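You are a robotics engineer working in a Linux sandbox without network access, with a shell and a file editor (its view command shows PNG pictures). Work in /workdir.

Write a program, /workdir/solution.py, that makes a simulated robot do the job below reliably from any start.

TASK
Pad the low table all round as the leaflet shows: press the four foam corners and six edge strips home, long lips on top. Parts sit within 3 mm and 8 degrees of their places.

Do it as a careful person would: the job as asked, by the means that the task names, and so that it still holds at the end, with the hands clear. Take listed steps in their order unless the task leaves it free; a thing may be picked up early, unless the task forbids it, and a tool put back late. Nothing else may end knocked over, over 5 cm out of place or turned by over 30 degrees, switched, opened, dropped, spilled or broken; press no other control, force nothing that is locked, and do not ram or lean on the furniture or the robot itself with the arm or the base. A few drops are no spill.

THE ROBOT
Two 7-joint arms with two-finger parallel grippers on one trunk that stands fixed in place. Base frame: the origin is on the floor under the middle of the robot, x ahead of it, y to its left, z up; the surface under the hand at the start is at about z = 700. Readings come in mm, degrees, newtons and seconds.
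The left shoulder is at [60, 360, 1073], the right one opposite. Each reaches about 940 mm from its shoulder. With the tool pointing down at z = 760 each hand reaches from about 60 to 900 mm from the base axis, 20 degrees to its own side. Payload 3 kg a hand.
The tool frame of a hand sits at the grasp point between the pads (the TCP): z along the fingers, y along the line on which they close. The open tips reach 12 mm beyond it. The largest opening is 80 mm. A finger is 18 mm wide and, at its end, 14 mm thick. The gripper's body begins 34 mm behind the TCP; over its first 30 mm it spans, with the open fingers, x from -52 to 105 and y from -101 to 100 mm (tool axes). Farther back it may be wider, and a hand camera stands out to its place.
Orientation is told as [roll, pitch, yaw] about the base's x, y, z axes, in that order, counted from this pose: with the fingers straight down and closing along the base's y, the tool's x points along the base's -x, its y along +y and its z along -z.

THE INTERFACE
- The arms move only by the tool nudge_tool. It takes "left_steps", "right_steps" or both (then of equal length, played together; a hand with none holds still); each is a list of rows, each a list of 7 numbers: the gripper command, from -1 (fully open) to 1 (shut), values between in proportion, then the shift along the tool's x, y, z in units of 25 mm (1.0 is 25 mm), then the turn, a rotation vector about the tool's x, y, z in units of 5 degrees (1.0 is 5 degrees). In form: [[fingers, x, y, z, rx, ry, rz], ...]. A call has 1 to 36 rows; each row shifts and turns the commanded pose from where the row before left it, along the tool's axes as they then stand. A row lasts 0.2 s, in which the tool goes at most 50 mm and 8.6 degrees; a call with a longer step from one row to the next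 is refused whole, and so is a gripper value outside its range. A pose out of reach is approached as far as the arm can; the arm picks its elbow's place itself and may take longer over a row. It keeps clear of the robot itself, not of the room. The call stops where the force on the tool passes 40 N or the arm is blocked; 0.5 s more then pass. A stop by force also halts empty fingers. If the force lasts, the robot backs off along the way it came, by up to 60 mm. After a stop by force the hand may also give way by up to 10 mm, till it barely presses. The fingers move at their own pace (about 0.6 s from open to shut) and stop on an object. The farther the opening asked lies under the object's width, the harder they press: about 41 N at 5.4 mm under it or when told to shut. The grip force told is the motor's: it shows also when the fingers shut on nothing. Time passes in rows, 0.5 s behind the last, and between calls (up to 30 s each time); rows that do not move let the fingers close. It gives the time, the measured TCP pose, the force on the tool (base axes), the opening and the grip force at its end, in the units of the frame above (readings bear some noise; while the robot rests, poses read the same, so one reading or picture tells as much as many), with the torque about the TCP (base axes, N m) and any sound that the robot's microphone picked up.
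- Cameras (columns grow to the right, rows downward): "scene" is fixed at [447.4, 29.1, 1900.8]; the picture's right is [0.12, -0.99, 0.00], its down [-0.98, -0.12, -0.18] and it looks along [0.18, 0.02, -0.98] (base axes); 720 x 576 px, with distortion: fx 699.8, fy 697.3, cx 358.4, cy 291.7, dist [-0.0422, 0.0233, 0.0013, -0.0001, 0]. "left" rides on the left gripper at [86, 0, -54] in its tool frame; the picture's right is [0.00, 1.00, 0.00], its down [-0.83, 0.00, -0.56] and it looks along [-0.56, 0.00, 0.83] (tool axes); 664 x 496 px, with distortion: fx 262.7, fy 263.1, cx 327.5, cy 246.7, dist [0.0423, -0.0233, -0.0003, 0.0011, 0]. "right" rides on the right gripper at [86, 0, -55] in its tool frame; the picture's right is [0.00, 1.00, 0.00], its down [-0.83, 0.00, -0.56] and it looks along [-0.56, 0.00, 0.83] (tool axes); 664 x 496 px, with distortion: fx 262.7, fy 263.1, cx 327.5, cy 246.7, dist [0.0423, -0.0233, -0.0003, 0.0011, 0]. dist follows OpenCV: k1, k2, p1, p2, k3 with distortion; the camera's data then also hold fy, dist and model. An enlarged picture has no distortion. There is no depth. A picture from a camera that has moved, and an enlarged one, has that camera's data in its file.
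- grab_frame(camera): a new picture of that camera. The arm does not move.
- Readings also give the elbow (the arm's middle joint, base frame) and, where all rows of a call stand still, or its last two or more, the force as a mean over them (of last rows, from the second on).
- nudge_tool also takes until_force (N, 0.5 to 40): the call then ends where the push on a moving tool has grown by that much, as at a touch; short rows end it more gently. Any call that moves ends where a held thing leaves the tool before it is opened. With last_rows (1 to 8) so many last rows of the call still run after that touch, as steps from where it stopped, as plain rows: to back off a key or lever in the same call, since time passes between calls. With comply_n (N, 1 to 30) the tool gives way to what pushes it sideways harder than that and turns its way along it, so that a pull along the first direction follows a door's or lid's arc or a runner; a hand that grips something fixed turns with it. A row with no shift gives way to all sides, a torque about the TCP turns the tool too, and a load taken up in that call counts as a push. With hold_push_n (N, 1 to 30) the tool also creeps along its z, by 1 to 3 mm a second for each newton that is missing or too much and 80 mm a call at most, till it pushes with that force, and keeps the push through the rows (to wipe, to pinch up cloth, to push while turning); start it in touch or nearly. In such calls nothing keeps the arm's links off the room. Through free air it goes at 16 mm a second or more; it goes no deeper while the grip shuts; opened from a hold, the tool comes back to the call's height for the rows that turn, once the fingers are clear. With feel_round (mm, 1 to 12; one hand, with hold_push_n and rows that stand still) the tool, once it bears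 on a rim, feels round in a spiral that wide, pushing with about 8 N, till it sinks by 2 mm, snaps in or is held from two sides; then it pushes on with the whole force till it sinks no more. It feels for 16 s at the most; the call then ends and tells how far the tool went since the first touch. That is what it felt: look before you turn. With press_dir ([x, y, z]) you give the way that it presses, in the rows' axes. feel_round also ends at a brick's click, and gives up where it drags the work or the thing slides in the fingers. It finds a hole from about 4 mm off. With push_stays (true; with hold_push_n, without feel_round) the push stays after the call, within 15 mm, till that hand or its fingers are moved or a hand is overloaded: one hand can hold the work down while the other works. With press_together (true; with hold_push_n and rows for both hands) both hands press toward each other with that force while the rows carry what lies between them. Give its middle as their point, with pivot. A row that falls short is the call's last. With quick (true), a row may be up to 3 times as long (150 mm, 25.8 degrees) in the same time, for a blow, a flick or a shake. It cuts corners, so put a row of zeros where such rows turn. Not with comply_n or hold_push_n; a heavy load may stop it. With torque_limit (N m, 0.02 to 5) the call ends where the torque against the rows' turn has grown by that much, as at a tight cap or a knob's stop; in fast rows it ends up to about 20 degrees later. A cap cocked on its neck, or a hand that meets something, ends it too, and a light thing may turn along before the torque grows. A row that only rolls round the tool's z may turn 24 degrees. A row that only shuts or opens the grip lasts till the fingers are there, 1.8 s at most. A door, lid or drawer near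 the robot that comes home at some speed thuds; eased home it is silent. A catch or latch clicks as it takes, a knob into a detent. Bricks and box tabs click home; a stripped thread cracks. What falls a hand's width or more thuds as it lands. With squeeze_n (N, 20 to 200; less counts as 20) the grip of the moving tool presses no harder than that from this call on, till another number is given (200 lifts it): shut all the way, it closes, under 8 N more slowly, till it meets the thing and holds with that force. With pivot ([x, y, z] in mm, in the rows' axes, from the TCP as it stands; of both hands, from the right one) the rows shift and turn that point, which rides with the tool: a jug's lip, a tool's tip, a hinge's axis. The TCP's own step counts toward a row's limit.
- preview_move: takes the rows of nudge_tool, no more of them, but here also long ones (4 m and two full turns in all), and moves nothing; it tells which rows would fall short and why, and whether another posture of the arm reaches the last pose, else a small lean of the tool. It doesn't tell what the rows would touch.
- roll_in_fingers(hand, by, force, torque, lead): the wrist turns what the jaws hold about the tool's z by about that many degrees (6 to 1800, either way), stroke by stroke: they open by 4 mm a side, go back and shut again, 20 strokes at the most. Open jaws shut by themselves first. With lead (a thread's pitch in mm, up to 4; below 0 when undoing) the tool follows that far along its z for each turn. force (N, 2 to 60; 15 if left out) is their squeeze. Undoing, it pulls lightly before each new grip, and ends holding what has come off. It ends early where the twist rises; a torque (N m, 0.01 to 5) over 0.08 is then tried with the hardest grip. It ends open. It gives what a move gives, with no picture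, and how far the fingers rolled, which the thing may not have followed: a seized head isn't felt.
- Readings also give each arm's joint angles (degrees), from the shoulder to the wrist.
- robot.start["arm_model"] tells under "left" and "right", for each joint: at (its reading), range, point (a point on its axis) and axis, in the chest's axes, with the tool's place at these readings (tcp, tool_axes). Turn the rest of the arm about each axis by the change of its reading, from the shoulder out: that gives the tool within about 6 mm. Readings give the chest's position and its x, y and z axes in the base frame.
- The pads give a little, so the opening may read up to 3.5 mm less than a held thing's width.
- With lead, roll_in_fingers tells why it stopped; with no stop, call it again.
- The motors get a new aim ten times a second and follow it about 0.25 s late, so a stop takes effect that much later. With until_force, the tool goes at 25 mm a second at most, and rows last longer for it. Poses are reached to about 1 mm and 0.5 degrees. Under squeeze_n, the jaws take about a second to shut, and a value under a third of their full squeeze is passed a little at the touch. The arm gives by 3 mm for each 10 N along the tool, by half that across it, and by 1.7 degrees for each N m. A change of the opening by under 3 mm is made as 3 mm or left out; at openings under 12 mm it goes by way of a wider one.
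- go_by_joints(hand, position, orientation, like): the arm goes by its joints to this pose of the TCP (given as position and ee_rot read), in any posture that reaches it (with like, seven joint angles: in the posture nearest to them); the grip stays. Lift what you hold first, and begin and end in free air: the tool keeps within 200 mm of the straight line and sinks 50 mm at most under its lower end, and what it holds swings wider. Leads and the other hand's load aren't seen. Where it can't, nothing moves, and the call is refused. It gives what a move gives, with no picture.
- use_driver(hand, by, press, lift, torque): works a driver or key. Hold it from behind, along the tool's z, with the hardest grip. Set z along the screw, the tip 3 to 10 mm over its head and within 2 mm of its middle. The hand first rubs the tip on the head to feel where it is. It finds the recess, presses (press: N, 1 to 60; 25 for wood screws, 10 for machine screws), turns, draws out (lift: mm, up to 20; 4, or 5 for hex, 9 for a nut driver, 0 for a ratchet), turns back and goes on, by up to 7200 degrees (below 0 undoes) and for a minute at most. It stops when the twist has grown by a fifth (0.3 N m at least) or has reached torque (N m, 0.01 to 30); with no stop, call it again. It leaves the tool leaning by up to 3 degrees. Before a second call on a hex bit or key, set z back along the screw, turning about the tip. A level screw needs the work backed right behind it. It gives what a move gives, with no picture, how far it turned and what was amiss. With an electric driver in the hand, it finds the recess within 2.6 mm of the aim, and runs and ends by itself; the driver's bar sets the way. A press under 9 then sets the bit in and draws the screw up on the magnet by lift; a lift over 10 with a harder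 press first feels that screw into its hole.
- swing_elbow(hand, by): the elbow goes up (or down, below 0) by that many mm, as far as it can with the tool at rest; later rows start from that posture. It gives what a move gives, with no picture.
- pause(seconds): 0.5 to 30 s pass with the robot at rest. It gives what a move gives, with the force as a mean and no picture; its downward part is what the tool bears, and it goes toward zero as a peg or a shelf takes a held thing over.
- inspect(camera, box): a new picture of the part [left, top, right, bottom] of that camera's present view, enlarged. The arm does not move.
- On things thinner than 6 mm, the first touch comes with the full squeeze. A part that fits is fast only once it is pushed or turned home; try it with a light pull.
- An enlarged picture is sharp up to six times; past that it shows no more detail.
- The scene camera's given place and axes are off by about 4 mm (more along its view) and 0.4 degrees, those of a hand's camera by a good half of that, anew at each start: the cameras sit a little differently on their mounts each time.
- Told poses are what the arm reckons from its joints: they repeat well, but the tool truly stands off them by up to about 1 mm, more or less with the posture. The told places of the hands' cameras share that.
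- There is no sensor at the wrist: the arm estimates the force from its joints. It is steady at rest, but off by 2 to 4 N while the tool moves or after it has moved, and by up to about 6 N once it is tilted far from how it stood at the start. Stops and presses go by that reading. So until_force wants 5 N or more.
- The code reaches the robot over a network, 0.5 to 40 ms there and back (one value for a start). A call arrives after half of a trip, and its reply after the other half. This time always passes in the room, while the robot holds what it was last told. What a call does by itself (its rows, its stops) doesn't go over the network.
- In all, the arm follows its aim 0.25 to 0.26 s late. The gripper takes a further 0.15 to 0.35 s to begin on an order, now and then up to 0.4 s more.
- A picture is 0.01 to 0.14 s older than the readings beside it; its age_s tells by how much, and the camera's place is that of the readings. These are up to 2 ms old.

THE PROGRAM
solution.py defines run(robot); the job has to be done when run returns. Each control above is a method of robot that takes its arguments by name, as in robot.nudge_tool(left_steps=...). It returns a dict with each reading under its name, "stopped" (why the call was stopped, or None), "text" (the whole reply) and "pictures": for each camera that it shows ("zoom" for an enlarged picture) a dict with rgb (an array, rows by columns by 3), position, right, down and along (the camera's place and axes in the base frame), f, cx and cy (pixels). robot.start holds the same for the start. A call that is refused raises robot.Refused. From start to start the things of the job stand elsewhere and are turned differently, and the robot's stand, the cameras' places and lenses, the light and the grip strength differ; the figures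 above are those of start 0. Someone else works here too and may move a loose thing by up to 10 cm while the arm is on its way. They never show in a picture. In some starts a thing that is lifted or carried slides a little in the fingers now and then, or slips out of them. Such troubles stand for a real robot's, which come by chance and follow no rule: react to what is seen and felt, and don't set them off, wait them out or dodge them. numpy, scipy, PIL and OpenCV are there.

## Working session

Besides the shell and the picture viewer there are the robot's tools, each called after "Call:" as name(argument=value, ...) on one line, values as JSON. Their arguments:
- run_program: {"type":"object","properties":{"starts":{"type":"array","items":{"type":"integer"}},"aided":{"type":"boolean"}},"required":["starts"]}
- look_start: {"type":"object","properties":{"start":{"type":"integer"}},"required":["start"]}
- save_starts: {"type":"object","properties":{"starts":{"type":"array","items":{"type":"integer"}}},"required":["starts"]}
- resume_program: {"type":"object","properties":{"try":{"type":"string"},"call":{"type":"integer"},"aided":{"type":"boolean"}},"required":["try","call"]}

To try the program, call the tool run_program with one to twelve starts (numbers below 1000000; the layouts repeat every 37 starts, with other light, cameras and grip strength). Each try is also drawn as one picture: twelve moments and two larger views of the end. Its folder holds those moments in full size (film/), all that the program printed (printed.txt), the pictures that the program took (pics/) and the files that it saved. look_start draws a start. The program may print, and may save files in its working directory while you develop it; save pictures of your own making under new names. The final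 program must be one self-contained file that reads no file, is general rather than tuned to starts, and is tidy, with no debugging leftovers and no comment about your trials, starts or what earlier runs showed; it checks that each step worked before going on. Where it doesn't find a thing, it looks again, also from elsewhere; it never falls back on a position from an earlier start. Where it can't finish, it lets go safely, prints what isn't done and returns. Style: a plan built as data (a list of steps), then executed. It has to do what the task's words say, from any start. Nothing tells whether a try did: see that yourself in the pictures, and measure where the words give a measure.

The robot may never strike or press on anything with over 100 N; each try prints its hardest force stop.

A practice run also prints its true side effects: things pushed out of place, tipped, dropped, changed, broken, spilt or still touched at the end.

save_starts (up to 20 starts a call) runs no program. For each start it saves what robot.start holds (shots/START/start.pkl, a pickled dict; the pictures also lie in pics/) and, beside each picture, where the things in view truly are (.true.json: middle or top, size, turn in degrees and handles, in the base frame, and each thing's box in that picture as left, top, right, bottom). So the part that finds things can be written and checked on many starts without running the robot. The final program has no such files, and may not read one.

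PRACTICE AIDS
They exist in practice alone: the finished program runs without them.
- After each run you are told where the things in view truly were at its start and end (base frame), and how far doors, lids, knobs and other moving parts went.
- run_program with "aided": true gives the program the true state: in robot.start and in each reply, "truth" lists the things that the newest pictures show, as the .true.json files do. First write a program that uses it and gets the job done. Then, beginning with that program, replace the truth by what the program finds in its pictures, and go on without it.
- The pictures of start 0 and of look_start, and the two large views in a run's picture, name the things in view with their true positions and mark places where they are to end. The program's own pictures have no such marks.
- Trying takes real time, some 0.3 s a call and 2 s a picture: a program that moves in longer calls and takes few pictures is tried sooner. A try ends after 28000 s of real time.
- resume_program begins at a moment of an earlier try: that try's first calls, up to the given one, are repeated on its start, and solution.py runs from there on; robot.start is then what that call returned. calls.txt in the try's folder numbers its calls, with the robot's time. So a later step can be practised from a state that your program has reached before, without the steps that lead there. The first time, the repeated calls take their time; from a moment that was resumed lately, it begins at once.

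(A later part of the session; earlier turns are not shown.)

Call:
run_program(starts=[10,26,31,30,25,12,42,51,55,60,70,72], aided=true)

```text
start 10: the program ran to its end; ended at 2027 s after 1379 calls; force stops 0; side effects: none; picture: runs/049_start10/film.png
truly, at the start (base frame, mm): low table middle [650.0, 153.0, 780.0], turned -8.0 degrees; foam corner piece middle [668.0, 455.0, 732.0], turned 41.0 degrees; foam corner piece middle [667.0, -106.0, 732.0], turned 44.0 degrees; foam corner piece middle [667.0, -204.0, 732.0], turned 47.0 degrees; foam corner piece middle [666.0, 549.0, 732.0], turned 50.0 degrees; foam edge strip middle [761.0, 515.0, 732.0], turned -88.0 degrees; foam edge strip middle [761.0, -155.0, 732.0], turned -93.0 degrees; foam edge strip middle [833.0, 515.0, 732.0], turned -91.0 degrees; foam edge strip middle [833.0, -155.0, 732.0], turned -88.0 degrees; foam edge strip middle [905.0, 514.0, 732.0], turned -93.0 degrees; foam edge strip middle [905.0, -155.0, 732.0], turned -91.0 degrees
truly, at the end (base frame, mm): low table middle [653.0, 153.0, 780.0], turned -8.0 degrees; foam corner piece middle [487.0, 287.0, 837.0], turned -143.0 degrees; foam corner piece middle [811.0, 19.0, 857.0], turned 37.0 degrees; foam corner piece middle [455.0, 70.0, 837.0], turned -53.0 degrees; foam corner piece middle [843.0, 236.0, 857.0], turned 127.0 degrees; foam edge strip middle [596.0, 281.0, 843.0], turned 172.0 degrees; foam edge strip middle [701.0, 25.0, 851.0], turned -8.0 degrees; foam edge strip middle [461.0, 180.0, 837.0], turned -98.0 degrees; foam edge strip middle [562.0, 45.0, 843.0], turned -8.0 degrees; foam edge strip middle [736.0, 261.0, 851.0], turned 172.0 degrees; foam edge strip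 middle [837.0, 126.0, 858.0], turned 82.0 degrees; spray bottle trigger middle [884.0, -581.0, 925.0], turned to -0.0 degrees (shut 0.0, open 20.0); spare corner guard middle [659.0, -439.0, 719.0], turned -134.0 degrees; guard tray middle [705.0, -495.0, 717.0], turned -90.0 degrees; sponge middle [622.0, -335.0, 716.0]; spare corner guard middle [752.0, -553.0, 719.0], turned 44.0 degrees
truly, parts that move: spray bottle trigger turns from 0 (shut) to 20 (open) degrees: -0 at the start, -0 to -0 on the way, -0 at the end
press on the other corner of the first long side: the corner is not where it was
one corner of the second long side: stopped in row 6 (left hand): the held thing left the tool; the commanded pose is now the measured one
press on one corner of the second long side: the corner has come off the edge
the other corner of the second long side: stopped in row 3 (left hand): the force on the tool changed by as much as was asked; the commanded pose now lies on the row's line, as far along as the tool got
the other corner of the second long side: stopped in row 3 (left hand): the force on the tool changed by as much as was asked; the commanded pose now lies on the row's line, as far along as the tool got
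press on the strip of one short side: stopped in row 12 (left hand): the held thing left the tool; the commanded pose is now the measured one
press on the strip of the other short side: stopped in row 5 (left hand): the held thing left the tool; the commanded pose is now the measured one
press on one strip of the second long side: stopped in row 8 (left hand): the held thing left the tool; the commanded pose is now the measured one
press on one strip of the second long side: stopped in row 6 (left hand): the held thing left the tool; the commanded pose is now the measured one

start 26: the program ran to its end; ended at 1766 s after 1236 calls; force stops 0; side effects: none; picture: runs/049_start26/film.png
truly, at the start (base frame, mm): low table middle [532.0, 159.0, 780.0], turned -179.0 degrees; foam corner piece middle [568.0, 355.0, 732.0], turned 41.0 degrees; foam corner piece middle [567.0, -206.0, 732.0], turned 44.0 degrees; foam corner piece middle [567.0, -304.0, 732.0], turned 47.0 degrees; foam corner piece middle [566.0, 449.0, 732.0], turned 50.0 degrees; foam edge strip middle [661.0, 415.0, 732.0], turned -88.0 degrees; foam edge strip middle [661.0, -255.0, 732.0], turned -93.0 degrees; foam edge strip middle [733.0, 415.0, 732.0], turned -91.0 degrees; foam edge strip middle [733.0, -255.0, 732.0], turned -88.0 degrees; foam edge strip middle [805.0, 415.0, 732.0], turned -93.0 degrees; foam edge strip middle [805.0, -255.0, 732.0], turned -91.0 degrees; sponge middle [522.0, -435.0, 716.0]
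truly, at the end (base frame, mm): low table middle [532.0, 158.0, 780.0], turned -180.0 degrees; foam corner piece middle [709.0, 49.0, 857.0], turned 45.0 degrees; foam corner piece middle [708.0, 269.0, 857.0], turned 135.0 degrees; foam corner piece middle [348.0, 267.0, 837.0], turned -135.0 degrees; foam corner piece middle [349.0, 48.0, 837.0], turned -45.0 degrees; foam edge strip middle [599.0, 278.0, 851.0], turned -180.0 degrees; foam edge strip middle [339.0, 158.0, 837.0], turned -90.0 degrees; foam edge strip middle [718.0, 159.0, 858.0], turned 90.0 degrees; foam edge strip middle [459.0, 39.0, 843.0], turned 0.0 degrees; foam edge strip middle [458.0, 277.0, 843.0], turned -180.0 degrees; foam edge strip middle [599.0, 39.0, 851.0], turned 0.0 degrees; spray bottle trigger middle [783.0, -681.0, 925.0], turned to -0.0 degrees (shut 0.0, open 20.0); spare corner guard middle [559.0, -539.0, 719.0], turned -134.0 degrees; sponge middle [522.0, -435.0, 716.0]; guard tray middle [605.0, -595.0, 717.0], turned -90.0 degrees; spray bottle middle [790.0, -645.0, 835.0], turned 80.0 degrees
truly, parts that move: spray bottle trigger turns from 0 (shut) to 20 (open) degrees: -0 at the start, -0 to -0 on the way, -0 at the end
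press on one strip of the first long side: the strip is not where it was
press on one corner of the second long side: the corner has come off the edge
press on the other corner of the second long side: the corner is not in the fingers

start 31: the program ran to its end; ended at 1053 s after 836 calls; force stops 0; side effects: none; picture: runs/049_start31/film.png
truly, at the start (base frame, mm): low table middle [655.0, 149.0, 788.0], turned -168.0 degrees; foam corner piece middle [618.0, 405.0, 732.0], turned 41.0 degrees; foam corner piece middle [617.0, -156.0, 732.0], turned 44.0 degrees; foam corner piece middle [617.0, -254.0, 732.0], turned 47.0 degrees; foam corner piece middle [616.0, 499.0, 732.0], turned 50.0 degrees; foam edge strip middle [711.0, 465.0, 732.0], turned -88.0 degrees; foam edge strip middle [711.0, -205.0, 732.0], turned -93.0 degrees; foam edge strip middle [783.0, 465.0, 732.0], turned -91.0 degrees; foam edge strip middle [783.0, -205.0, 732.0], turned -88.0 degrees; foam edge strip middle [855.0, 465.0, 732.0], turned -93.0 degrees; foam edge strip middle [855.0, -205.0, 732.0], turned -91.0 degrees
truly, at the end (base frame, mm): low table middle [657.0, 148.0, 788.0], turned -169.0 degrees; foam corner piece middle [855.0, 76.0, 855.0], turned 56.0 degrees; foam corner piece middle [459.0, 220.0, 855.0], turned -124.0 degrees; foam corner piece middle [502.0, 5.0, 855.0], turned -34.0 degrees; foam corner piece middle [812.0, 291.0, 855.0], turned 146.0 degrees; foam edge strip middle [843.0, 185.0, 855.0], turned 101.0 degrees; foam edge strip middle [611.0, 17.0, 855.0], turned 11.0 degrees; foam edge strip middle [703.0, 279.0, 855.0], turned -169.0 degrees; foam edge strip middle [471.0, 110.0, 855.0], turned -79.0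 degrees; foam edge strip middle [564.0, 251.0, 855.0], turned -169.0 degrees; foam edge strip middle [750.0, 45.0, 855.0], turned 11.0 degrees; spray bottle trigger middle [834.0, -631.0, 925.0], turned to -0.0 degrees (shut 0.0, open 20.0); spare corner guard middle [609.0, -489.0, 719.0], turned -134.0 degrees; sponge middle [572.0, -385.0, 716.0]; guard tray middle [655.0, -545.0, 717.0], turned -90.0 degrees; spare corner guard middle [702.0, -603.0, 719.0], turned 44.0 degrees
truly, parts that move: spray bottle trigger turns from 0 (shut) to 20 (open) degrees: -0 at the start, -0 to -0 on the way, -0 at the end
press on one corner of the second long side: the corner is not where it was

start 30: the program ran to its end; ended at 1186 s after 874 calls; force stops 0; side effects: none; picture: runs/049_start30/film.png
truly, at the start (base frame, mm): low table middle [669.0, 262.0, 788.0], turned -179.0 degrees; foam corner piece middle [618.0, 455.0, 732.0], turned 41.0 degrees; foam corner piece middle [617.0, -106.0, 732.0], turned 44.0 degrees; foam corner piece middle [617.0, -204.0, 732.0], turned 47.0 degrees; foam corner piece middle [616.0, 549.0, 732.0], turned 50.0 degrees; foam edge strip middle [711.0, 515.0, 732.0], turned -88.0 degrees; foam edge strip middle [711.0, -155.0, 732.0], turned -93.0 degrees; foam edge strip middle [783.0, 515.0, 732.0], turned -91.0 degrees; foam edge strip middle [783.0, -155.0, 732.0], turned -88.0 degrees; foam edge strip middle [855.0, 515.0, 732.0], turned -93.0 degrees; foam edge strip middle [855.0, -155.0, 732.0], turned -91.0 degrees
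truly, at the end (base frame, mm): low table middle [670.0, 263.0, 788.0], turned -179.0 degrees; foam corner piece middle [848.0, 375.0, 855.0], turned 136.0 degrees; foam corner piece middle [851.0, 155.0, 855.0], turned 46.0 degrees; foam corner piece middle [491.0, 151.0, 855.0], turned -44.0 degrees; foam corner piece middle [488.0, 370.0, 855.0], turned -134.0 degrees; foam edge strip middle [860.0, 265.0, 855.0], turned 91.0 degrees; foam edge strip middle [742.0, 144.0, 855.0], turned 1.0 degrees; foam edge strip middle [739.0, 383.0, 855.0], turned -179.0 degrees; foam edge strip middle [601.0, 142.0, 855.0], turned 1.0 degrees; foam edge strip middle [598.0, 381.0, 855.0], turned -179.0 degrees; foam edge strip middle [480.0, 260.0, 855.0], turned -89.0 degrees; spray bottle trigger middle [834.0, -581.0, 925.0], turned to -0.0 degrees (shut 0.0, open 20.0); spare corner guard middle [609.0, -439.0, 719.0], turned -134.0 degrees; guard tray middle [655.0, -495.0, 717.0], turned -90.0 degrees; spare corner guard middle [702.0, -553.0, 719.0], turned 44.0 degrees; sponge middle [572.0, -335.0, 716.0]
truly, parts that move: spray bottle trigger turns from 0 (shut) to 20 (open) degrees: -0 at the start, -0 to -0 on the way, -0 at the end
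press on the other corner of the second long side: stopped in row 11 (left hand): the held thing left the tool; the commanded pose is now the measured one
one strip of the second long side: stopped in row 3 (left hand): the force on the tool changed by as much as was asked; the commanded pose now lies on the row's line, as far along as the tool got

start 25: the program ran to its end; ended at 1040 s after 662 calls; force stops 0; side effects: none; picture: runs/049_start25/film.png
truly, at the start (base frame, mm): low table middle [661.0, 76.0, 788.0], turned 150.0 degrees; foam corner piece middle [618.0, 355.0, 732.0], turned 41.0 degrees; foam corner piece middle [617.0, -206.0, 732.0], turned 44.0 degrees; foam corner piece middle [617.0, -304.0, 732.0], turned 47.0 degrees; foam corner piece middle [616.0, 449.0, 732.0], turned 50.0 degrees; foam edge strip middle [711.0, 415.0, 732.0], turned -88.0 degrees; foam edge strip middle [711.0, -255.0, 732.0], turned -93.0 degrees; foam edge strip middle [783.0, 415.0, 732.0], turned -91.0 degrees; foam edge strip middle [783.0, -255.0, 732.0], turned -88.0 degrees; foam edge strip middle [855.0, 415.0, 732.0], turned -93.0 degrees; foam edge strip middle [855.0, -255.0, 732.0], turned -91.0 degrees
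truly, at the end (base frame, mm): low table middle [572.0, 83.0, 788.0], turned 126.0 degrees; foam corner piece middle [624.0, 295.0, 732.0], turned 39.0 degrees; foam corner piece middle [583.0, -128.0, 854.0], turned -9.0 degrees; foam corner piece middle [738.0, 12.0, 899.0], turned 83.0 degrees; foam corner piece middle [370.0, 162.0, 832.0], turned -98.0 degrees; foam edge strip middle [711.0, 415.0, 732.0], turned -88.0 degrees; foam edge strip middle [510.0, -46.0, 846.0], turned -54.0 degrees; foam edge strip middle [783.0, 415.0, 732.0], turned -91.0 degrees; foam edge strip middle [427.0, 68.0, 837.0], turned -54.0 degrees; foam edge strip middle [855.0, 415.0, 732.0], turned -93.0 degrees; foam edge strip middle [855.0, -255.0, 732.0], turned -91.0 degrees; spare corner guard middle [609.0, -539.0, 719.0], turned -134.0 degrees; sponge middle [572.0, -435.0, 716.0]; guard tray middle [655.0, -595.0, 717.0], turned -90.0 degrees; spare corner guard middle [702.0, -653.0, 719.0], turned 44.0 degrees; spray bottle middle [840.0, -645.0, 835.0], turned 80.0 degrees
truly, parts that move: spray bottle trigger turns from 0 (shut) to 20 (open) degrees: -0 at the start, -0 to -0 on the way, -0 at the end
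press on the other corner of the first long side: the corner is not where it was
press on one corner of the second long side: stopped in row 8 (right hand): the held thing left the tool; the commanded pose is now the measured one
one corner of the second long side: the corner has tipped in the fingers
press on one corner of the second long side: the corner has slid in the fingers
one corner of the second long side: the corner has tipped in the fingers
press on one corner of the second long side: the corner has slid in the fingers
one corner of the second long side: the corner has tipped in the fingers
press on one corner of the second long side: the corner has slid in the fingers
press on one corner of the second long side: the hands cannot carry the table there
press on one corner of the second long side: the hands cannot carry the table there
press on one corner of the second long side: the hands cannot carry the table there
Not done: press on one corner of the second long side; press on the other corner of the second long side; press on the strip of one short side; press on the strip of the other short side; press on one strip of the second long side; press on the other strip of the second long side; put the table back; look the padding over; take the hands away

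start 12: the program ran to its end; ended at 1354 s after 1022 calls; force stops 0; side effects: none; picture: runs/049_start12/film.png
truly, at the start (base frame, mm): low table middle [605.0, 126.0, 787.0], turned -9.0 degrees; foam corner piece middle [568.0, 405.0, 732.0], turned 41.0 degrees; foam corner piece middle [567.0, -156.0, 732.0], turned 44.0 degrees; foam corner piece middle [567.0, -254.0, 732.0], turned 47.0 degrees; foam corner piece middle [566.0, 499.0, 732.0], turned 50.0 degrees; foam edge strip middle [661.0, 465.0, 732.0], turned -88.0 degrees; foam edge strip middle [661.0, -205.0, 732.0], turned -93.0 degrees; foam edge strip middle [733.0, 465.0, 732.0], turned -91.0 degrees; foam edge strip middle [733.0, -205.0, 732.0], turned -88.0 degrees; foam edge strip middle [805.0, 465.0, 732.0], turned -93.0 degrees; foam edge strip middle [805.0, -205.0, 732.0], turned -91.0 degrees
truly, at the end (base frame, mm): low table middle [570.0, 117.0, 780.0], turned 3.0 degrees; foam corner piece middle [392.0, -2.0, 837.0], turned -42.0 degrees; foam corner piece middle [381.0, 217.0, 837.0], turned -132.0 degrees; foam corner piece middle [751.0, 16.0, 857.0], turned 48.0 degrees; foam corner piece middle [741.0, 235.0, 857.0], turned 138.0 degrees; foam edge strip middle [756.0, 126.0, 858.0], turned 93.0 degrees; foam edge strip middle [642.0, 1.0, 851.0], turned 3.0 degrees; foam edge strip middle [631.0, 239.0, 851.0], turned -177.0 degrees; foam edge strip middle [502.0, -6.0, 843.0], turned 3.0 degrees; foam edge strip middle [490.0, 232.0, 843.0], turned -177.0 degrees; foam edge strip middle [377.0, 107.0, 837.0], turned -87.0 degrees; spray bottle trigger middle [784.0, -631.0, 925.0], turned to -0.0 degrees (shut 0.0, open 20.0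); spare corner guard middle [559.0, -489.0, 719.0], turned -134.0 degrees; guard tray middle [605.0, -545.0, 717.0], turned -90.0 degrees; spray bottle middle [790.0, -595.0, 835.0], turned 80.0 degrees; sponge middle [522.0, -385.0, 716.0]
truly, parts that move: spray bottle trigger turns from 0 (shut) to 20 (open) degrees: -0 at the start, -0 to -0 on the way, -0 at the end
press on the other corner of the first long side: the corner has come off the edge
press on the other corner of the second long side: the corner is not where it was

start 42: the program ran to its end; ended at 1254 s after 846 calls; force stops 0; side effects: none; picture: runs/049_start42/film.png
truly, at the start (base frame, mm): low table middle [660.0, 80.0, 788.0], turned -90.0 degrees; foam corner piece middle [568.0, 355.0, 732.0], turned 41.0 degrees; foam corner piece middle [567.0, -206.0, 732.0], turned 44.0 degrees; foam corner piece middle [567.0, -304.0, 732.0], turned 47.0 degrees; foam corner piece middle [566.0, 449.0, 732.0], turned 50.0 degrees; foam edge strip middle [661.0, 415.0, 732.0], turned -88.0 degrees; foam edge strip middle [661.0, -255.0, 732.0], turned -93.0 degrees; foam edge strip middle [733.0, 415.0, 732.0], turned -91.0 degrees; foam edge strip middle [733.0, -255.0, 732.0], turned -88.0 degrees; foam edge strip middle [805.0, 415.0, 732.0], turned -93.0 degrees; foam edge strip middle [805.0, -255.0, 732.0], turned -91.0 degrees; sponge middle [522.0, -435.0, 716.0]; spray bottle trigger middle [783.0, -681.0, 925.0], turned to -0.0 degrees (shut 0.0, open 20.0); spare corner guard middle [559.0, -539.0, 719.0], turned -134.0 degrees
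truly, at the end (base frame, mm): low table middle [662.0, 77.0, 788.0], turned -90.0 degrees; foam corner piece middle [553.0, -104.0, 855.0], turned -45.0 degrees; foam corner piece middle [773.0, -102.0, 855.0], turned 45.0 degrees; foam corner piece middle [551.0, 257.0, 855.0], turned -135.0 degrees; foam corner piece middle [770.0, 259.0, 855.0], turned 135.0 degrees; foam edge strip middle [781.0, 149.0, 855.0], turned 90.0 degrees; foam edge strip middle [663.0, -112.0, 855.0], turned 0.0 degrees; foam edge strip middle [660.0, 267.0, 855.0], turned -180.0 degrees; foam edge strip middle [542.0, 147.0, 855.0], turned -90.0 degrees; foam edge strip middle [782.0, 8.0, 855.0], turned 90.0 degrees; foam edge strip middle [543.0, 6.0, 855.0], turned -90.0 degrees; spray bottle trigger middle [783.0, -681.0, 925.0], turned to -0.0 degrees (shut 0.0, open 20.0); spare corner guard middle [559.0, -539.0, 719.0], turned -134.0 degrees; sponge middle [522.0, -435.0, 716.0]; guard tray middle [605.0, -595.0, 717.0], turned -90.0 degrees; spray bottle middle [790.0, -645.0, 835.0], turned 80.0 degrees
truly, parts that move: spray bottle trigger turns from 0 (shut) to 20 (open) degrees: -0 at the start, -0 to -0 on the way, -0 at the end
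press on one corner of the first long side: the corner is not where it was
press on the other corner of the second long side: the hands have fallen short

start 51: the program ran to its end; ended at 1185 s after 847 calls; force stops 0; side effects: none; picture: runs/049_start51/film.png
truly, at the start (base frame, mm): low table middle [710.0, -20.0, 788.0], turned -90.0 degrees; foam corner piece middle [618.0, 255.0, 732.0], turned 41.0 degrees; foam corner piece middle [617.0, -306.0, 732.0], turned 44.0 degrees; foam corner piece middle [617.0, -404.0, 732.0], turned 47.0 degrees; foam corner piece middle [616.0, 349.0, 732.0], turned 50.0 degrees; foam edge strip middle [711.0, 315.0, 732.0], turned -88.0 degrees; foam edge strip middle [711.0, -355.0, 732.0], turned -93.0 degrees; foam edge strip middle [783.0, 315.0, 732.0], turned -91.0 degrees; foam edge strip middle [783.0, -355.0, 732.0], turned -88.0 degrees; foam edge strip middle [855.0, 315.0, 732.0], turned -93.0 degrees; foam edge strip middle [855.0, -355.0, 732.0], turned -91.0 degrees; sponge middle [572.0, -535.0, 716.0]
truly, at the end (base frame, mm): low table middle [528.0, -16.0, 781.0], turned -110.0 degrees; foam corner piece middle [482.0, 194.0, 837.0], turned -155.0 degrees; foam corner piece middle [377.0, -142.0, 860.0], turned -57.0 degrees; foam corner piece middle [560.0, -221.0, 858.0], turned 25.0 degrees; foam corner piece middle [686.0, 117.0, 861.0], turned 114.0 degrees; foam edge strip middle [517.0, -89.0, 872.0], turned 69.0 degrees; foam edge strip middle [711.0, -355.0, 732.0], turned -93.0 degrees; foam edge strip middle [657.0, 11.0, 861.0], turned 70.0 degrees; foam edge strip middle [751.0, -355.0, 732.0], turned -90.0 degrees; foam edge strip middle [607.0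, -121.0, 860.0], turned 70.0 degrees; foam edge strip middle [799.0, -403.0, 732.0], turned -94.0 degrees; sponge middle [572.0, -535.0, 716.0]; spare corner guard middle [609.0, -639.0, 719.0], turned -134.0 degrees; guard tray middle [655.0, -695.0, 717.0], turned -90.0 degrees
truly, parts that move: spray bottle trigger turns from 0 (shut) to 20 (open) degrees: -0 at the start, -0 to -0 on the way, -0 at the end
press on one strip of the first long side: the strip is not in the fingers
press on one strip of the first long side: the strip is not where it was
press on one strip of the first long side: there is no room for the right hand at the table's edge
press on one strip of the first long side: the strip has slid in the fingers
press on one strip of the first long side: stopped in row 3 (right hand): the held thing left the tool; the commanded pose is now the measured one
press on one strip of the first long side: there is no room for the right hand at the table's edge
press on the other strip of the first long side: the fingers do not get round the strip
the other corner of the second long side: stopped in row 3 (right hand): the held thing left the tool; the commanded pose is now the measured one
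press on the other corner of the second long side: there is no room for the right hand at the table's edge
press on the other corner of the second long side: there is no room for the right hand at the table's edge
press on the other corner of the second long side: there is no room for the right hand at the table's edge
press on the other corner of the second long side: there is no room for the right hand at the table's edge
press on the other corner of the second long side: there is no room for the right hand at the table's edge
press on the other corner of the second long side: there is no room for the right hand at the table's edge
press on the other corner of the second long side: there is no room for the right hand at the table's edge
Not done: press on the other corner of the second long side; press on the strip of one short side; press on the strip of the other short side; press on one strip of the second long side; press on the other strip of the second long side; put the table back; look the padding over; take the hands away

start 55: the program ran to its end; ended at 1203 s after 897 calls; force stops 0; side effects: none; picture: runs/049_start55/film.png
truly, at the start (base frame, mm): low table middle [594.0, 45.0, 787.0], turned 14.0 degrees; foam corner piece middle [568.0, 355.0, 732.0], turned 41.0 degrees; foam corner piece middle [567.0, -206.0, 732.0], turned 44.0 degrees; foam corner piece middle [567.0, -304.0, 732.0], turned 47.0 degrees; foam corner piece middle [566.0, 449.0, 732.0], turned 50.0 degrees; foam edge strip middle [661.0, 415.0, 732.0], turned -88.0 degrees; foam edge strip middle [661.0, -255.0, 732.0], turned -93.0 degrees; foam edge strip middle [733.0, 415.0, 732.0], turned -91.0 degrees; foam edge strip middle [733.0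, -255.0, 732.0], turned -88.0 degrees; foam edge strip middle [805.0, 415.0, 732.0], turned -93.0 degrees; foam edge strip middle [805.0, -255.0, 732.0], turned -91.0 degrees; sponge middle [522.0, -435.0, 716.0]
truly, at the end (base frame, mm): low table middle [560.0, 57.0, 780.0], turned 14.0 degrees; foam corner piece middle [408.0, -93.0, 837.0], turned -31.0 degrees; foam corner piece middle [356.0, 120.0, 837.0], turned -121.0 degrees; foam corner piece middle [758.0, -8.0, 857.0], turned 59.0 degrees; foam corner piece middle [706.0, 205.0, 857.0], turned 149.0 degrees; foam edge strip middle [741.0, 101.0, 858.0], turned 104.0 degrees; foam edge strip middle [653.0, -43.0, 851.0], turned 14.0 degrees; foam edge strip middle [597.0, 189.0, 851.0], turned -166.0 degrees; foam edge strip middle [517.0, -76.0, 843.0], turned 14.0 degrees; foam edge strip middle [460.0, 156.0, 843.0], turned -166.0 degrees; foam edge strip middle [373.0, 12.0, 837.0], turned -76.0 degrees; spray bottle trigger middle [783.0, -681.0, 925.0], turned to -0.0 degrees (shut 0.0, open 20.0); spare corner guard middle [559.0, -539.0, 719.0], turned -134.0 degrees; sponge middle [522.0, -435.0, 716.0]; guard tray middle [605.0, -595.0, 717.0], turned -90.0 degrees; spray bottle middle [790.0, -645.0, 835.0], turned 80.0 degrees
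truly, parts that move: spray bottle trigger turns from 0 (shut) to 20 (open) degrees: -0 at the start, -0 to -0 on the way, -0 at the end
press on one strip of the first long side: the strip is not where it was

start 60: the program ran to its end; ended at 1139 s after 901 calls; force stops 0; side effects: none; picture: runs/049_start60/film.png
truly, at the start (base frame, mm): low table middle [660.0, 30.0, 788.0], turned -90.0 degrees; foam corner piece middle [568.0, 305.0, 732.0], turned 41.0 degrees; foam corner piece middle [567.0, -256.0, 732.0], turned 44.0 degrees; foam corner piece middle [567.0, -354.0, 732.0], turned 47.0 degrees; foam corner piece middle [566.0, 399.0, 732.0], turned 50.0 degrees; foam edge strip middle [661.0, 365.0, 732.0], turned -88.0 degrees; foam edge strip middle [661.0, -305.0, 732.0], turned -93.0 degrees; foam edge strip middle [733.0, 365.0, 732.0], turned -91.0 degrees; foam edge strip middle [733.0, -305.0, 732.0], turned -88.0 degrees; foam edge strip middle [805.0, 365.0, 732.0], turned -93.0 degrees; foam edge strip middle [805.0, -305.0, 732.0], turned -91.0 degrees; sponge middle [522.0, -485.0, 716.0]
truly, at the end (base frame, mm): low table middle [665.0, 26.0, 788.0], turned -90.0 degrees; foam corner piece middle [773.0, 207.0, 855.0], turned 135.0 degrees; foam corner piece middle [556.0, -155.0, 855.0], turned -45.0 degrees; foam corner piece middle [775.0, -154.0, 855.0], turned 45.0 degrees; foam corner piece middle [554.0, 205.0, 855.0], turned -135.0 degrees; foam edge strip middle [663.0, 216.0, 855.0], turned -180.0 degrees; foam edge strip middle [666.0, -164.0, 855.0], turned 0.0 degrees; foam edge strip middle [546.0, -45.0, 855.0], turned -90.0 degrees; foam edge strip middle [545.0, 96.0, 855.0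], turned -90.0 degrees; foam edge strip middle [784.0, 97.0, 855.0], turned 90.0 degrees; foam edge strip middle [784.0, -44.0, 855.0], turned 90.0 degrees; sponge middle [522.0, -485.0, 716.0]; spare corner guard middle [559.0, -589.0, 719.0], turned -134.0 degrees; guard tray middle [605.0, -645.0, 717.0], turned -90.0 degrees; spray bottle middle [790.0, -695.0, 835.0], turned 80.0 degrees; spare corner guard middle [652.0, -703.0, 719.0], turned 44.0 degrees
truly, parts that move: spray bottle trigger turns from 0 (shut) to 20 (open) degrees: -0 at the start, -0 to -0 on the way, -0 at the end
the other corner of the second long side: stopped in row 3 (right hand): the force on the tool changed by as much as was asked; the commanded pose now lies on the row's line, as far along as the tool got
press on the strip of one short side: the strip is not where it was

start 70: the program ran to its end; ended at 1282 s after 948 calls; force stops 0; side effects: none; picture: runs/049_start70/film.png
truly, at the start (base frame, mm): low table middle [629.0, -70.0, 788.0], turned 174.0 degrees; foam corner piece middle [568.0, 255.0, 732.0], turned 41.0 degrees; foam corner piece middle [567.0, -306.0, 732.0], turned 44.0 degrees; foam corner piece middle [567.0, -404.0, 732.0], turned 47.0 degrees; foam corner piece middle [566.0, 349.0, 732.0], turned 50.0 degrees; foam edge strip middle [661.0, 315.0, 732.0], turned -88.0 degrees; foam edge strip middle [661.0, -355.0, 732.0], turned -93.0 degrees; foam edge strip middle [733.0, 315.0, 732.0], turned -91.0 degrees; foam edge strip middle [733.0, -355.0, 732.0], turned -88.0 degrees; foam edge strip middle [805.0, 315.0, 732.0], turned -93.0 degrees; foam edge strip middle [805.0, -355.0, 732.0], turned -91.0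 degrees; sponge middle [522.0, -535.0, 716.0]; dark work board middle [785.0, -20.0, 707.0], turned -90.0 degrees
truly, at the end (base frame, mm): low table middle [630.0, -72.0, 788.0], turned 174.0 degrees; foam corner piece middle [820.0, 20.0, 855.0], turned 129.0 degrees; foam corner piece middle [440.0, -163.0, 855.0], turned -51.0 degrees; foam corner piece middle [798.0, -198.0, 855.0], turned 39.0 degrees; foam corner piece middle [461.0, 55.0, 855.0], turned -141.0 degrees; foam edge strip middle [441.0, -53.0, 855.0], turned -96.0 degrees; foam edge strip middle [688.0, -197.0, 855.0], turned -6.0 degrees; foam edge strip middle [711.0, 40.0, 855.0], turned 174.0 degrees; foam edge strip middle [548.0, -184.0, 855.0], turned -6.0 degrees; foam edge strip middle [571.0, 54.0, 855.0], turned 174.0 degrees; foam edge strip middle [819.0, -90.0, 855.0], turned 84.0 degrees; sponge middle [522.0, -535.0, 716.0]; spare corner guard middle [559.0, -639.0, 719.0], turned -134.0 degrees; guard tray middle [605.0, -695.0, 717.0], turned -90.0 degrees; spray bottle middle [790.0, -745.0, 835.0], turned 80.0 degrees
truly, parts that move: spray bottle trigger turns from 0 (shut) to 20 (open) degrees: -0 at the start, -0 to -0 on the way, -0 at the end
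the other corner of the first long side: the corner is not in the fingers
press on the other corner of the first long side: the corner has come off the edge

start 72: the program ran to its end; ended at 1348 s after 1082 calls; force stops 0; side effects: none; picture: runs/049_start72/film.png
truly, at the start (base frame, mm): low table middle [710.0, 80.0, 788.0], turned -90.0 degrees; foam corner piece middle [618.0, 355.0, 732.0], turned 41.0 degrees; foam corner piece middle [617.0, -206.0, 732.0], turned 44.0 degrees; foam corner piece middle [617.0, -304.0, 732.0], turned 47.0 degrees; foam corner piece middle [616.0, 449.0, 732.0], turned 50.0 degrees; foam edge strip middle [711.0, 415.0, 732.0], turned -88.0 degrees; foam edge strip middle [711.0, -255.0, 732.0], turned -93.0 degrees; foam edge strip middle [783.0, 415.0, 732.0], turned -91.0 degrees; foam edge strip middle [783.0, -255.0, 732.0], turned -88.0 degrees; foam edge strip middle [855.0, 415.0, 732.0], turned -93.0 degrees; foam edge strip middle [855.0, -255.0, 732.0], turned -91.0 degrees
truly, at the end (base frame, mm): low table middle [714.0, 75.0, 788.0], turned -90.0 degrees; foam corner piece middle [823.0, 256.0, 855.0], turned 135.0 degrees; foam corner piece middle [825.0, -105.0, 855.0], turned 45.0 degrees; foam corner piece middle [605.0, -106.0, 855.0], turned -45.0 degrees; foam corner piece middle [604.0, 255.0, 855.0], turned -135.0 degrees; foam edge strip middle [714.0, 265.0, 855.0], turned -180.0 degrees; foam edge strip middle [715.0, -115.0, 855.0], turned 0.0 degrees; foam edge strip middle [595.0, 4.0, 855.0], turned -90.0 degrees; foam edge strip middle [834.0, 5.0, 855.0], turned 90.0 degrees; foam edge strip middle [834.0, 146.0, 855.0], turned 90.0 degrees; foam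 edge strip middle [595.0, 145.0, 855.0], turned -90.0 degrees; spray bottle trigger middle [833.0, -681.0, 925.0], turned to -0.0 degrees (shut 0.0, open 20.0); spare corner guard middle [609.0, -539.0, 719.0], turned -134.0 degrees; sponge middle [572.0, -435.0, 716.0]; guard tray middle [655.0, -595.0, 717.0], turned -90.0 degrees; spare corner guard middle [702.0, -653.0, 719.0], turned 44.0 degrees
truly, parts that move: spray bottle trigger turns from 0 (shut) to 20 (open) degrees: -0 at the start, -0 to -0 on the way, -0 at the end
press on the other corner of the first long side: the corner does not go onto the edge
```

```bash
cd /workdir; rm -rf src_049; cp -r src src_049; grep -h "draw_along_top" runs/049_*/log.txt | grep -v TROUBLE | sed 's/  */ /g' | awk '{printf "%s; ", $0} NR%3==0{print ""}' | cut -c1-230; echo; grep -H "TROUBLE in \(draw_along\|line_up\)" runs/049_*/log.txt | cut -c6-140
```

```text
 #69 draw_along_top 48.2 [ 3.5 1.6 -1.5 -1. 1. -1.3];  #166 draw_along_top 48.2 [-0.6 -0.8 -2.4 4.6 2.1 -0.1];  #400 draw_along_top 48.2 [ 1. -2.7 -3.8 3.1 2.1 0.1]; 
 #466 draw_along_top 48.2 [-0.6 -2.6 -0.2 -2.3 6. 3.7];  #637 draw_along_top 48.2 [ 2.6 2.8 -1.8 -4.8 1. -4.5];  #658 draw_along_top 66.0 [ 1.5 3.1 -1.6 -1.5 -2.5 -4.1]; 
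 #679 draw_along_top 66.0 [ 1.7 3.1 -2.1 -1.5 -1.6 -3.8];  #70 draw_along_top 48.0 [-0.4 -1.3 -1.3 0.8 9.5 -2. ];  #149 draw_along_top 47.5 [-1.8 -0.9 -3.8 4.4 -0. -0.8]; 
 #268 draw_along_top 47.8 [-2.5 0.7 -1.2 3.7 4.1 1.9];  #494 draw_along_top 48.0 [-0.7 0.3 -0. 1.9 4. 0.8];  #658 draw_along_top 47.2 [ 6.2 4.9 -1.9 -3.9 -7.2 -3.4]; 
 #68 draw_along_top 47.7 [ 2.1 -2.1 0. 1. -4.3 2.7];  #155 draw_along_top 47.9 [ 0.1 -2.6 -2.3 2.2 6.6 2.8];  #442 draw_along_top 48.6 [ 6.1 9.3 10.1 -0. 1.6 2.3]; 
 #512 draw_along_top 48.1 [ 5.2 4. 8.8 -3.9 6.9 -6.5];  #582 draw_along_top 48.3 [ 3.4 5. 6.1 -3.6 1.9 -3.7];  #109 draw_along_top 48.5 [-1.4 0.6 -0.5 1.5 3.7 -4.7]; 
 #226 draw_along_top 48.2 [ 1. 1. -2.2 1.5 5.3 4.2];  #492 draw_along_top 47.5 [ 1.8 -5.4 -5. 3.9 0.2 0.5];  #589 draw_along_top 47.9 [-1.4 -3.1 -0.2 1.9 3.2 3.6]; 
 #827 draw_along_top 47.9 [-1.1 2.5 0.3 0.5 4.9 1.4];  #68 draw_along_top 47.6 [ 0.3 -0.8 0.2 1.2 4. -2.8];  #147 draw_along_top 47.6 [-1.5 1.7 -1. 2.1 0.7 1.2]; 
 #380 draw_along_top 47.6 [ 2.2 -1.2 -2.8 4.5 -1.5 -0.3];  #481 draw_along_top 48.2 [ 2.1 -3. -4.1 6.3 -5.4 6.6];  #68 draw_along_top 48.1 [-1. 0.2 1.6 1.4 4.7 1.2]; 
 #152 draw_along_top 48.5 [-1.6 -2.9 -0.3 -2. 3.9 -0.1];  #384 draw_along_top 48.1 [ 0.8 0.5 -0.3 2.1 3.8 1.2];  #464 draw_along_top 48.8 [ 2.3 -0.7 -0.5 -7.2 -0.6 0.5]; 
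 #76 draw_along_top 48.3 [-0.3 1.2 2.1 3.5 1. -0.3];  #163 draw_along_top 48.3 [ 0.7 -1.3 -1.8 4. -2.9 1. ];  #410 draw_along_top 48.3 [-2. 1.5 -1.5 -2. 3.6 -4.2]; 
 #540 draw_along_top 48.3 [-0.6 -2.7 0.5 -1.2 5.3 -2.3];  #67 draw_along_top 47.7 [ 0.6 0.9 1.1 -2.3 5.6 -1. ];  #134 draw_along_top 65.9 [ 0.8 1.2 0.6 -3.1 -2.2 -0. ]; 
 #220 draw_along_top 47.7 [-0.5 -0.7 -0.3 -1.4 5.5 -0.9];  #717 draw_along_top 47.7 [ 1.7 -2. -1.7 3.1 0.9 2. ];  #67 draw_along_top 47.6 [ 0.2 1. -0.8 0.8 3.1 -4.2]; 
 #183 draw_along_top 47.9 [-2.4 0.4 -1.5 3.1 4.3 3.3];  #437 draw_along_top 47.6 [1.2 0.4 0.2 2.9 2.8 0.5];  #520 draw_along_top 48.3 [ 1.9 -0.8 -1.1 1.4 2.8 3. ]; 
 #70 draw_along_top 47.9 [ 2.2 -1.3 -0.5 4.2 5.1 2.8];  #154 draw_along_top 47.9 [ 0.6 -1.1 -0.9 -1.6 1. 0.8];  #380 draw_along_top 47.9 [-2.1 -0.1 -0.7 1.3 5.8 -4.3]; 
 #458 draw_along_top 47.6 [ 1.5 -1.4 -3.2 0.3 -4. 1.2];  #480 draw_along_top 65.6 [ 0.8 -0. -3.3 -0.3 -1.2 -0.7];  #75 draw_along_top 47.9 [ 1.8 0.5 -1.1 -3.2 -0.2 -1. ]; 
 #161 draw_along_top 46.3 [ 0.7 -0.9 -0.5 -1. 0.7 0. ];  #231 draw_along_top 47.5 [-0.9 1.7 0. -1.7 4. -4.5];  #501 draw_along_top 47.7 [-0.7 -0.7 -1.1 4.6 -0. 4. ]; 
 #573 draw_along_top 47.3 [-2.8 1.6 -1. -0.8 3.4 -4.5];  #66 draw_along_top 48.8 [-0.2 1.5 3.1 3.4 1.7 -0.3];  #173 draw_along_top 47.9 [ 2.1 -2.3 0.6 0.5 0.2 -0.2]; 
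 #229 draw_along_top 66.8 [ 1. -1.4 2.6 -2.6 -3.5 -1.6];  #288 draw_along_top 66.8 [ 1. -1.4 2.7 -1.8 -2.7 -1.5];  #400 draw_along_top 48.1 [-1.5 -2.8 -0.3 -1.5 3.7 -1.4]; 
 #621 draw_along_top 48.5 [ 0.3 4.9 1.1 5.2 3. -2.4];  #707 draw_along_top 48.5 [-0.1 -2.4 -0.6 0.7 2.6 -3.3]; 

049_start10/log.txt:  TROUBLE in line_up stopped in row 6 (left hand): the held thing left the tool; the commanded pose is now the meas
049_start10/log.txt:  TROUBLE in line_up stopped in row 3 (left hand): the force on the tool changed by as much as was asked; the comma
049_start10/log.txt:  TROUBLE in line_up stopped in row 3 (left hand): the force on the tool changed by as much as was asked; the comma
049_start25/log.txt:  TROUBLE in line_up the corner has tipped in the fingers
049_start25/log.txt:  TROUBLE in line_up the corner has tipped in the fingers
049_start25/log.txt:  TROUBLE in line_up the corner has tipped in the fingers
049_start30/log.txt:  TROUBLE in line_up stopped in row 3 (left hand): the force on the tool changed by as much as was asked; the comma
049_start51/log.txt:  TROUBLE in draw_along_top stopped in row 3 (right hand): the held thing left the tool; the commanded pose is now 
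049_start60/log.txt:  TROUBLE in line_up stopped in row 3 (right hand): the force on the tool changed by as much as was asked; the comm
049_start70/log.txt:  TROUBLE in line_up the corner is not in the fingers
```

```bash
cd /workdir; awk '/pad one corner of the second/{f=1} f' runs/049_start25/log.txt | sed 's/  */ /g;s/the commanded pose.*\(\[[^]]*\] \[[^]]*\] \[[^]]*\]\)$/\1/' | grep -v "park\|TROUBLE in [^p]\|fit strip None\| both " | cut -c1-190 | head -95
```

```text
#348 t=476 pad one corner of the second long side
 #348 choose right [ 616.2 -304.6 733.9] grip 3 
 #351 examine True err [-0.6 -0.2 -0. ] dyaw 0.7 tilt 0.5/90 0.95 0.0 0.04 0.59
 #353 fit corner None ok 0.91 196 moved [ 0.1 0.3 1.1 -0.6 -0.1 -0.6] err [-0.5 0.1 1.1] dyaw 0.1 tilt 0.5/90 
 #363 close_on short [0. 0. 0.1] [ 0.2 -0.9 0.8]
 #367 stopped in row 8 (right hand): the held thing left the tool; [-0.8, 1.1, -0.5] [0.6, -0.5, 0.0] [ 612.2 -169.2 959.1]
 TROUBLE in pad stopped in row 8 (right hand): the held thing left the tool; the commanded pose is now the measured one
#370 t=508 recover
#374 t=512 search
 #378 fit table None ok 0.98 457 moved [-0.2 1.9 -0.7 0.6 0.6 -0.2] err [-0.8 1.1 1.7] dyaw -0.0 tilt 7.4/7 
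 #378 fit corner None ok 0.77 30 moved [-0.3 0.7 -0.1 -0. -0. -0.4] err [ 0.5 -2.1 0.2] dyaw -0.2 tilt 1.1/90 
 #378 fit corner table FAIL 0.00 0 moved [0. 0. 0. 0. 0. 0.] err [-154.7 -155.9 0.2] dyaw -89.7 tilt 7.4/92 
#378 t=518 pad one corner of the second long side
 #378 choose right [ 596.7 -209. 733.3] grip 2 RELAY
 #381 examine True err [-0.3 0.7 0.8] dyaw -0.6 tilt 1.1/90 0.98 0.0 0.0 0.68
 #383 fit corner None ok 0.81 158 moved [ 0.7 -1.1 0.2 0.2 0.3 -0.2] err [ 0.5 -0.4 1.1] dyaw -0.8 tilt 1.5/90 
 #389 close_on short [ 0. -0. -0.] [ 0.1 -0.1 0.8]
#391 t=537 set_down 
 #393 fit corner right ok 0.96 86 moved [ 1.3 -2. 0.1 0. -3.7 1.7] err [ 1.5 -2.3 0.2] dyaw 1.9 tilt 6.3/87 open 47.9 9.7N gap 1.7
 #395 stopped in row 10 (right hand): the force on the tool changed by as much as was asked; [] [-0.6, 0.4, 0.0] [-0.4, -0.1, 0.0]
 #406 choose right [562.8 83.3 879.2] grip 19 
 #409 examine True err [-1.6 0.3 0.3] dyaw -0.1 tilt 4.3/87 0.94 0.02 0.07 0.5
 #411 fit corner None ok 0.87 187 moved [ 0.1 -0.3 1.4 -2.8 1.1 -0.5] err [-1.5 -0.1 1.7] dyaw -0.5 tilt 7.2/87 
 #417 close_on short [-0. 0. 0.] [0.3 0.6 1.8]
 #423 fit corner right ok 0.88 96 moved [-1.8 -1.1 0.4 -0.5 0.8 -0.4] err [-2. -1.1 0.9] dyaw -0.2 tilt 8.6/83 open 48.1 8.7N gap 3.0
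 #423 fit table None ok 0.93 192 moved [ 1.2 -0.6 -0.2 -0.8 -0.5 0. ] err [ 1.1 -0.5 1.5] dyaw -0.1 tilt 6.9/7 
 #423 take_places block 2 err [ 1.1 -0.5 1.5] dyaw -0.1 tilt 6.9/7
 #442 fit corner right ok 0.64 72 moved [ 7.7 10.4 9.9 0.4 0.8 2.7] err [-5.1 -4.2 -0.4] dyaw 0.7 tilt 7.4/83 open 48.6 9.0N gap -6.3
 #442 draw_along_top 48.6 [ 6.1 9.3 10.1 -0. 1.6 2.3]
 #444 fit corner right ok 0.85 100 moved [ 2.5 4. 0.8 -1.7 0.8 -2.2] err [-2.5 -0.5 0.9] dyaw -0.8 tilt 8.4/84 open 48.5 8.6N gap -8.2
 #444 fit table None ok 0.91 97 moved [-1. -2.5 1.8 0.1 -0.2 -0.1] err [ 0.3 -2.8 3.3] dyaw -0.2 tilt 7.1/7 
 TROUBLE in push_on the corner has tipped in the fingers
 #448 fit corner right ok 0.85 100 moved [ 0.3 0.2 -0.1 0.1 0.1 -0.1] err [-2.6 -0.4 0.3] dyaw -0.9 tilt 8.5/84 open 48.5 8.9N gap -8.0
 #448 fit table None ok 0.91 193 moved [ 0.1 1.8 -1.1 0. 0.7 0.3] err [-0.4 -1. 2.2] dyaw 0.2 tilt 6.8/7 
 #448 off_seat [-31.9 4.6 31.8] err [-0.4 -1. 2.2] dyaw 0.2 tilt 6.8/7
 #448 off_seat [-31.9 4.6 31.8] err [-0.4 -1. 2.2] dyaw 0.2 tilt 6.8/7
#448 t=623 draw_back one corner of the second long side
 #451 fit corner right ok 0.85 100 moved [-0.3 0.1 0.3 -0. 0.2 -0. ] err [-2. -0.2 0.5] dyaw -1.0 tilt 8.6/84 open 48.6 9.0N gap -8.3
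 #451 fit table None ok 0.91 197 moved [ 0. 0. -0. 0. 0. -0.] err [-0.5 -0.9 2.1] dyaw 0.2 tilt 6.8/7 
 #451 off_seat [-33.2 4.5 31.9] err [-0.5 -0.9 2.1] dyaw 0.2 tilt 6.8/7
 TROUBLE in pad the corner has slid in the fingers
#451 t=624 recover
#451 t=624 set_down 
 #453 fit corner right ok 0.87 104 moved [-0. -0.3 0. -0. 0.3 0.4] err [-2.5 -0. 0.9] dyaw -1.0 tilt 7.0/85 open 48.5 9.4N gap -8.2
 #455 stopped in row 10 (right hand): the force on the tool changed by as much as was asked; [] [-0.8, 2.3, 0.8] [0.3, 1.6, 1.0]
 #459 stopped in row 1 (right hand): the held thing left the tool; [] [-0.8, 2.2, 0.7] [0.0, 0.9, 1.4]
#466 t=646 search
 #470 fit table None ok 0.97 452 moved [-0.3 0.8 -0.5 0.6 -0.1 -0.1] err [-0.7 0.7 1.6] dyaw 0.0 tilt 7.4/7 
 #470 fit corner None ok 0.86 31 moved [-0.5 0.5 0.1 0. -0. -0.1] err [-0.1 -1.6 0.3] dyaw -0.3 tilt 1.1/90 
 #470 fit corner None ok 0.60 47 moved [ 2.5 -2.9 0.7 -0.4 -0. -1.3] err [-1.7 -4.1 2.8] dyaw -1.8 tilt 6.9/83 
#470 t=654 pad one corner of the second long side
 #470 choose right [560. 85.7 880.1] grip 7 
 #473 examine True err [-0.9 -0. 0.6] dyaw -0.0 tilt 3.3/83 0.85 0.02 0.05 0.55
 #475 fit corner None ok 0.84 176 moved [-0. 0.1 0.7 -1.6 1.7 -0.4] err [-0.9 0. 1.2] dyaw -0.3 tilt 5.2/83 
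 #485 close_on short [-0. 0. 0.3] [-0.3 -1.3 1.5]
 #491 fit corner right ok 0.84 88 moved [-1.7 -1.2 0.2 -1.2 4. -1.3] err [-2.4 -1. -0.4] dyaw -0.5 tilt 11.5/81 open 47.9 10.0N gap 3.1
 #491 fit table None ok 0.91 189 moved [ 1.3 -0.4 0.1 -0.6 -0.4 0.1] err [ 1.1 -0.5 1.6] dyaw 0.0 tilt 7.1/7 
 #491 take_places block 2 err [ 1.1 -0.5 1.6] dyaw 0.0 tilt 7.1/7
 #503 stopped in row 1 (right hand): the held thing left the tool; [] [-0.8, 0.5, -0.3] [0.6, 0.7, 3.1]
 #512 fit corner right ok 0.72 83 moved [ 6.2 5.1 8.9 -2.6 3. -5.2] err [-1.3 -3.7 -0.8] dyaw -0.1 tilt 10.7/83 open 48.1 11.7N gap -5.7
 #512 draw_along_top 48.1 [ 5.2 4. 8.8 -3.9 6.9 -6.5]
 #514 fit corner right ok 0.70 77 moved [ 0.6 0.2 0.5 0.1 -0.9 0.5] err [-1.2 -2.6 -0.1] dyaw 0.6 tilt 8.0/85 open 48.1 11.6N gap -6.5
 #514 fit table None ok 0.92 104 moved [-0.1 -1. 0.4 -0. 0.1 0.1] err [ 1.5 -0.7 1.9] dyaw 0.2 tilt 7.0/7 
 TROUBLE in push_on the corner has tipped in the fingers
 #518 fit corner right ok 0.70 78 moved [ 0.3 -0.3 0.2 0. 0. 0. ] err [-0.2 -2.7 -0.3] dyaw 0.7 tilt 8.0/85 open 48.1 11.6N gap -6.7
 #518 fit table None ok 0.97 216 moved [-0.3 -0.2 0.7 -0. -0.1 -0.2] err [ 1.4 -1. 2.6] dyaw -0.1 tilt 7.0/7 
 #518 off_seat [-7.3 2.1 32.8] err [ 1.4 -1. 2.6] dyaw -0.1 tilt 7.0/7
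 #518 off_seat [-7.3 2.1 32.8] err [ 1.4 -1. 2.6] dyaw -0.1 tilt 7.0/7
#518 t=716 draw_back one corner of the second long side
 #521 fit corner right ok 0.73 79 moved [-0.3 0.4 0. 0. -0. -0.1] err [-0.4 -3.1 -0.3] dyaw 0.6 tilt 8.0/85 open 48.1 10.6N gap -6.7
 #521 fit table None ok 0.95 211 moved [-0.1 0.1 0.1 -0.1 0.1 0.1] err [ 1.2 -1. 2.7] dyaw 0.0 tilt 6.9/7 
 #521 off_seat [-8.7 3.9 33. ] err [ 1.2 -1. 2.7] dyaw 0.0 tilt 6.9/7
 TROUBLE in pad the corner has slid in the fingers
#521 t=717 recover
#521 t=717 set_down 
 #524 by joints [-14.8 -5.1 -0.9 123.2 0.1 62.1 -80.7] 728.7
 #526 fit corner right ok 0.68 62 moved [-0.7 -0. -1.2 2.3 3. -0.7] err [-1.7 -3.3 -1.4] dyaw -0.6 tilt 10.0/85 open 48.1 11.1N gap -2.9
 #528 stopped in row 11 (right hand): the force on the tool changed by as much as was asked; [] [0.2, 2.1, -0.1] [-0.5, 0.8, 1.3]
#539 t=752 search
 #543 fit table None ok 0.97 454 moved [-1. -0. -0.8 0.7 0.4 0. ] err [-0.5 1.2 1.7] dyaw 0.1 tilt 7.3/7 
 #543 fit corner None ok 0.84 31 moved [ 0.2 0.1 -0.1 -0. -0. -0.1] err [ 0.1 -1.5 0.2] dyaw -0.4 tilt 1.1/90 
 #543 fit corner None ok 0.60 49 moved [ 3.1 -0.7 0.1 -0.5 0. -0.4] err [-1.6 -3.3 2.7] dyaw -2.1 tilt 7.1/83 
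#543 t=760 pad one corner of the second long side
 #543 choose right [558.8 82.9 880. ] grip 23 
 #546 examine True err [-0.8 0.4 0.5] dyaw 0.5 tilt 3.6/83 0.9 0.02 0.04 0.54
 #548 fit corner None ok 0.88 190 moved [ 0. 0.2 0.6 -1.6 2. -0.6] err [-0.8 0.6 1.1] dyaw -0.0 tilt 5.8/83 
 #558 close_on short [-0.1 0.1 0.6] [0. 0. 1.8]
 #564 fit corner right ok 0.89 96 moved [-0.8 -1.5 -1.4 -2.3 2. -0.1] err [-1.6 -0.8 0.4] dyaw -0.4 tilt 10.2/82 open 48.5 9.2N gap 3.1
 #564 fit table None ok 0.90 189 moved [ 1.3 -0.5 -0.3 -0.6 -0.4 0.1] err [ 1.3 -0.1 1.4] dyaw 0.1 tilt 7.0/7 
 #564 take_places block 2 err [ 1.3 -0.1 1.4] dyaw 0.1 tilt 7.0/7
 #582 fit corner right ok 0.85 88 moved [ 4. 6.2 7.3 -1.3 -0. -3.6] err [-2.2 -0.8 0.3] dyaw -0.9 tilt 7.3/86 open 48.3 8.9N gap -4.6
 #582 draw_along_top 48.3 [ 3.4 5. 6.1 -3.6 1.9 -3.7]
 #584 fit corner right ok 0.88 92 moved [-0. -0.4 0.1 -0.2 -0.1 0.4] err [-1.8 -1.4 -0. ] dyaw -0.5 tilt 6.9/85 open 48.3 8.8N gap -4.9
 #584 fit table None ok 0.95 110 moved [-0.3 -0.9 0.9 -0. 0. 0.2] err [ 0.9 -1.1 2.3] dyaw 0.3 tilt 7.0/7 
 TROUBLE in push_on the corner has tipped in the fingers
```

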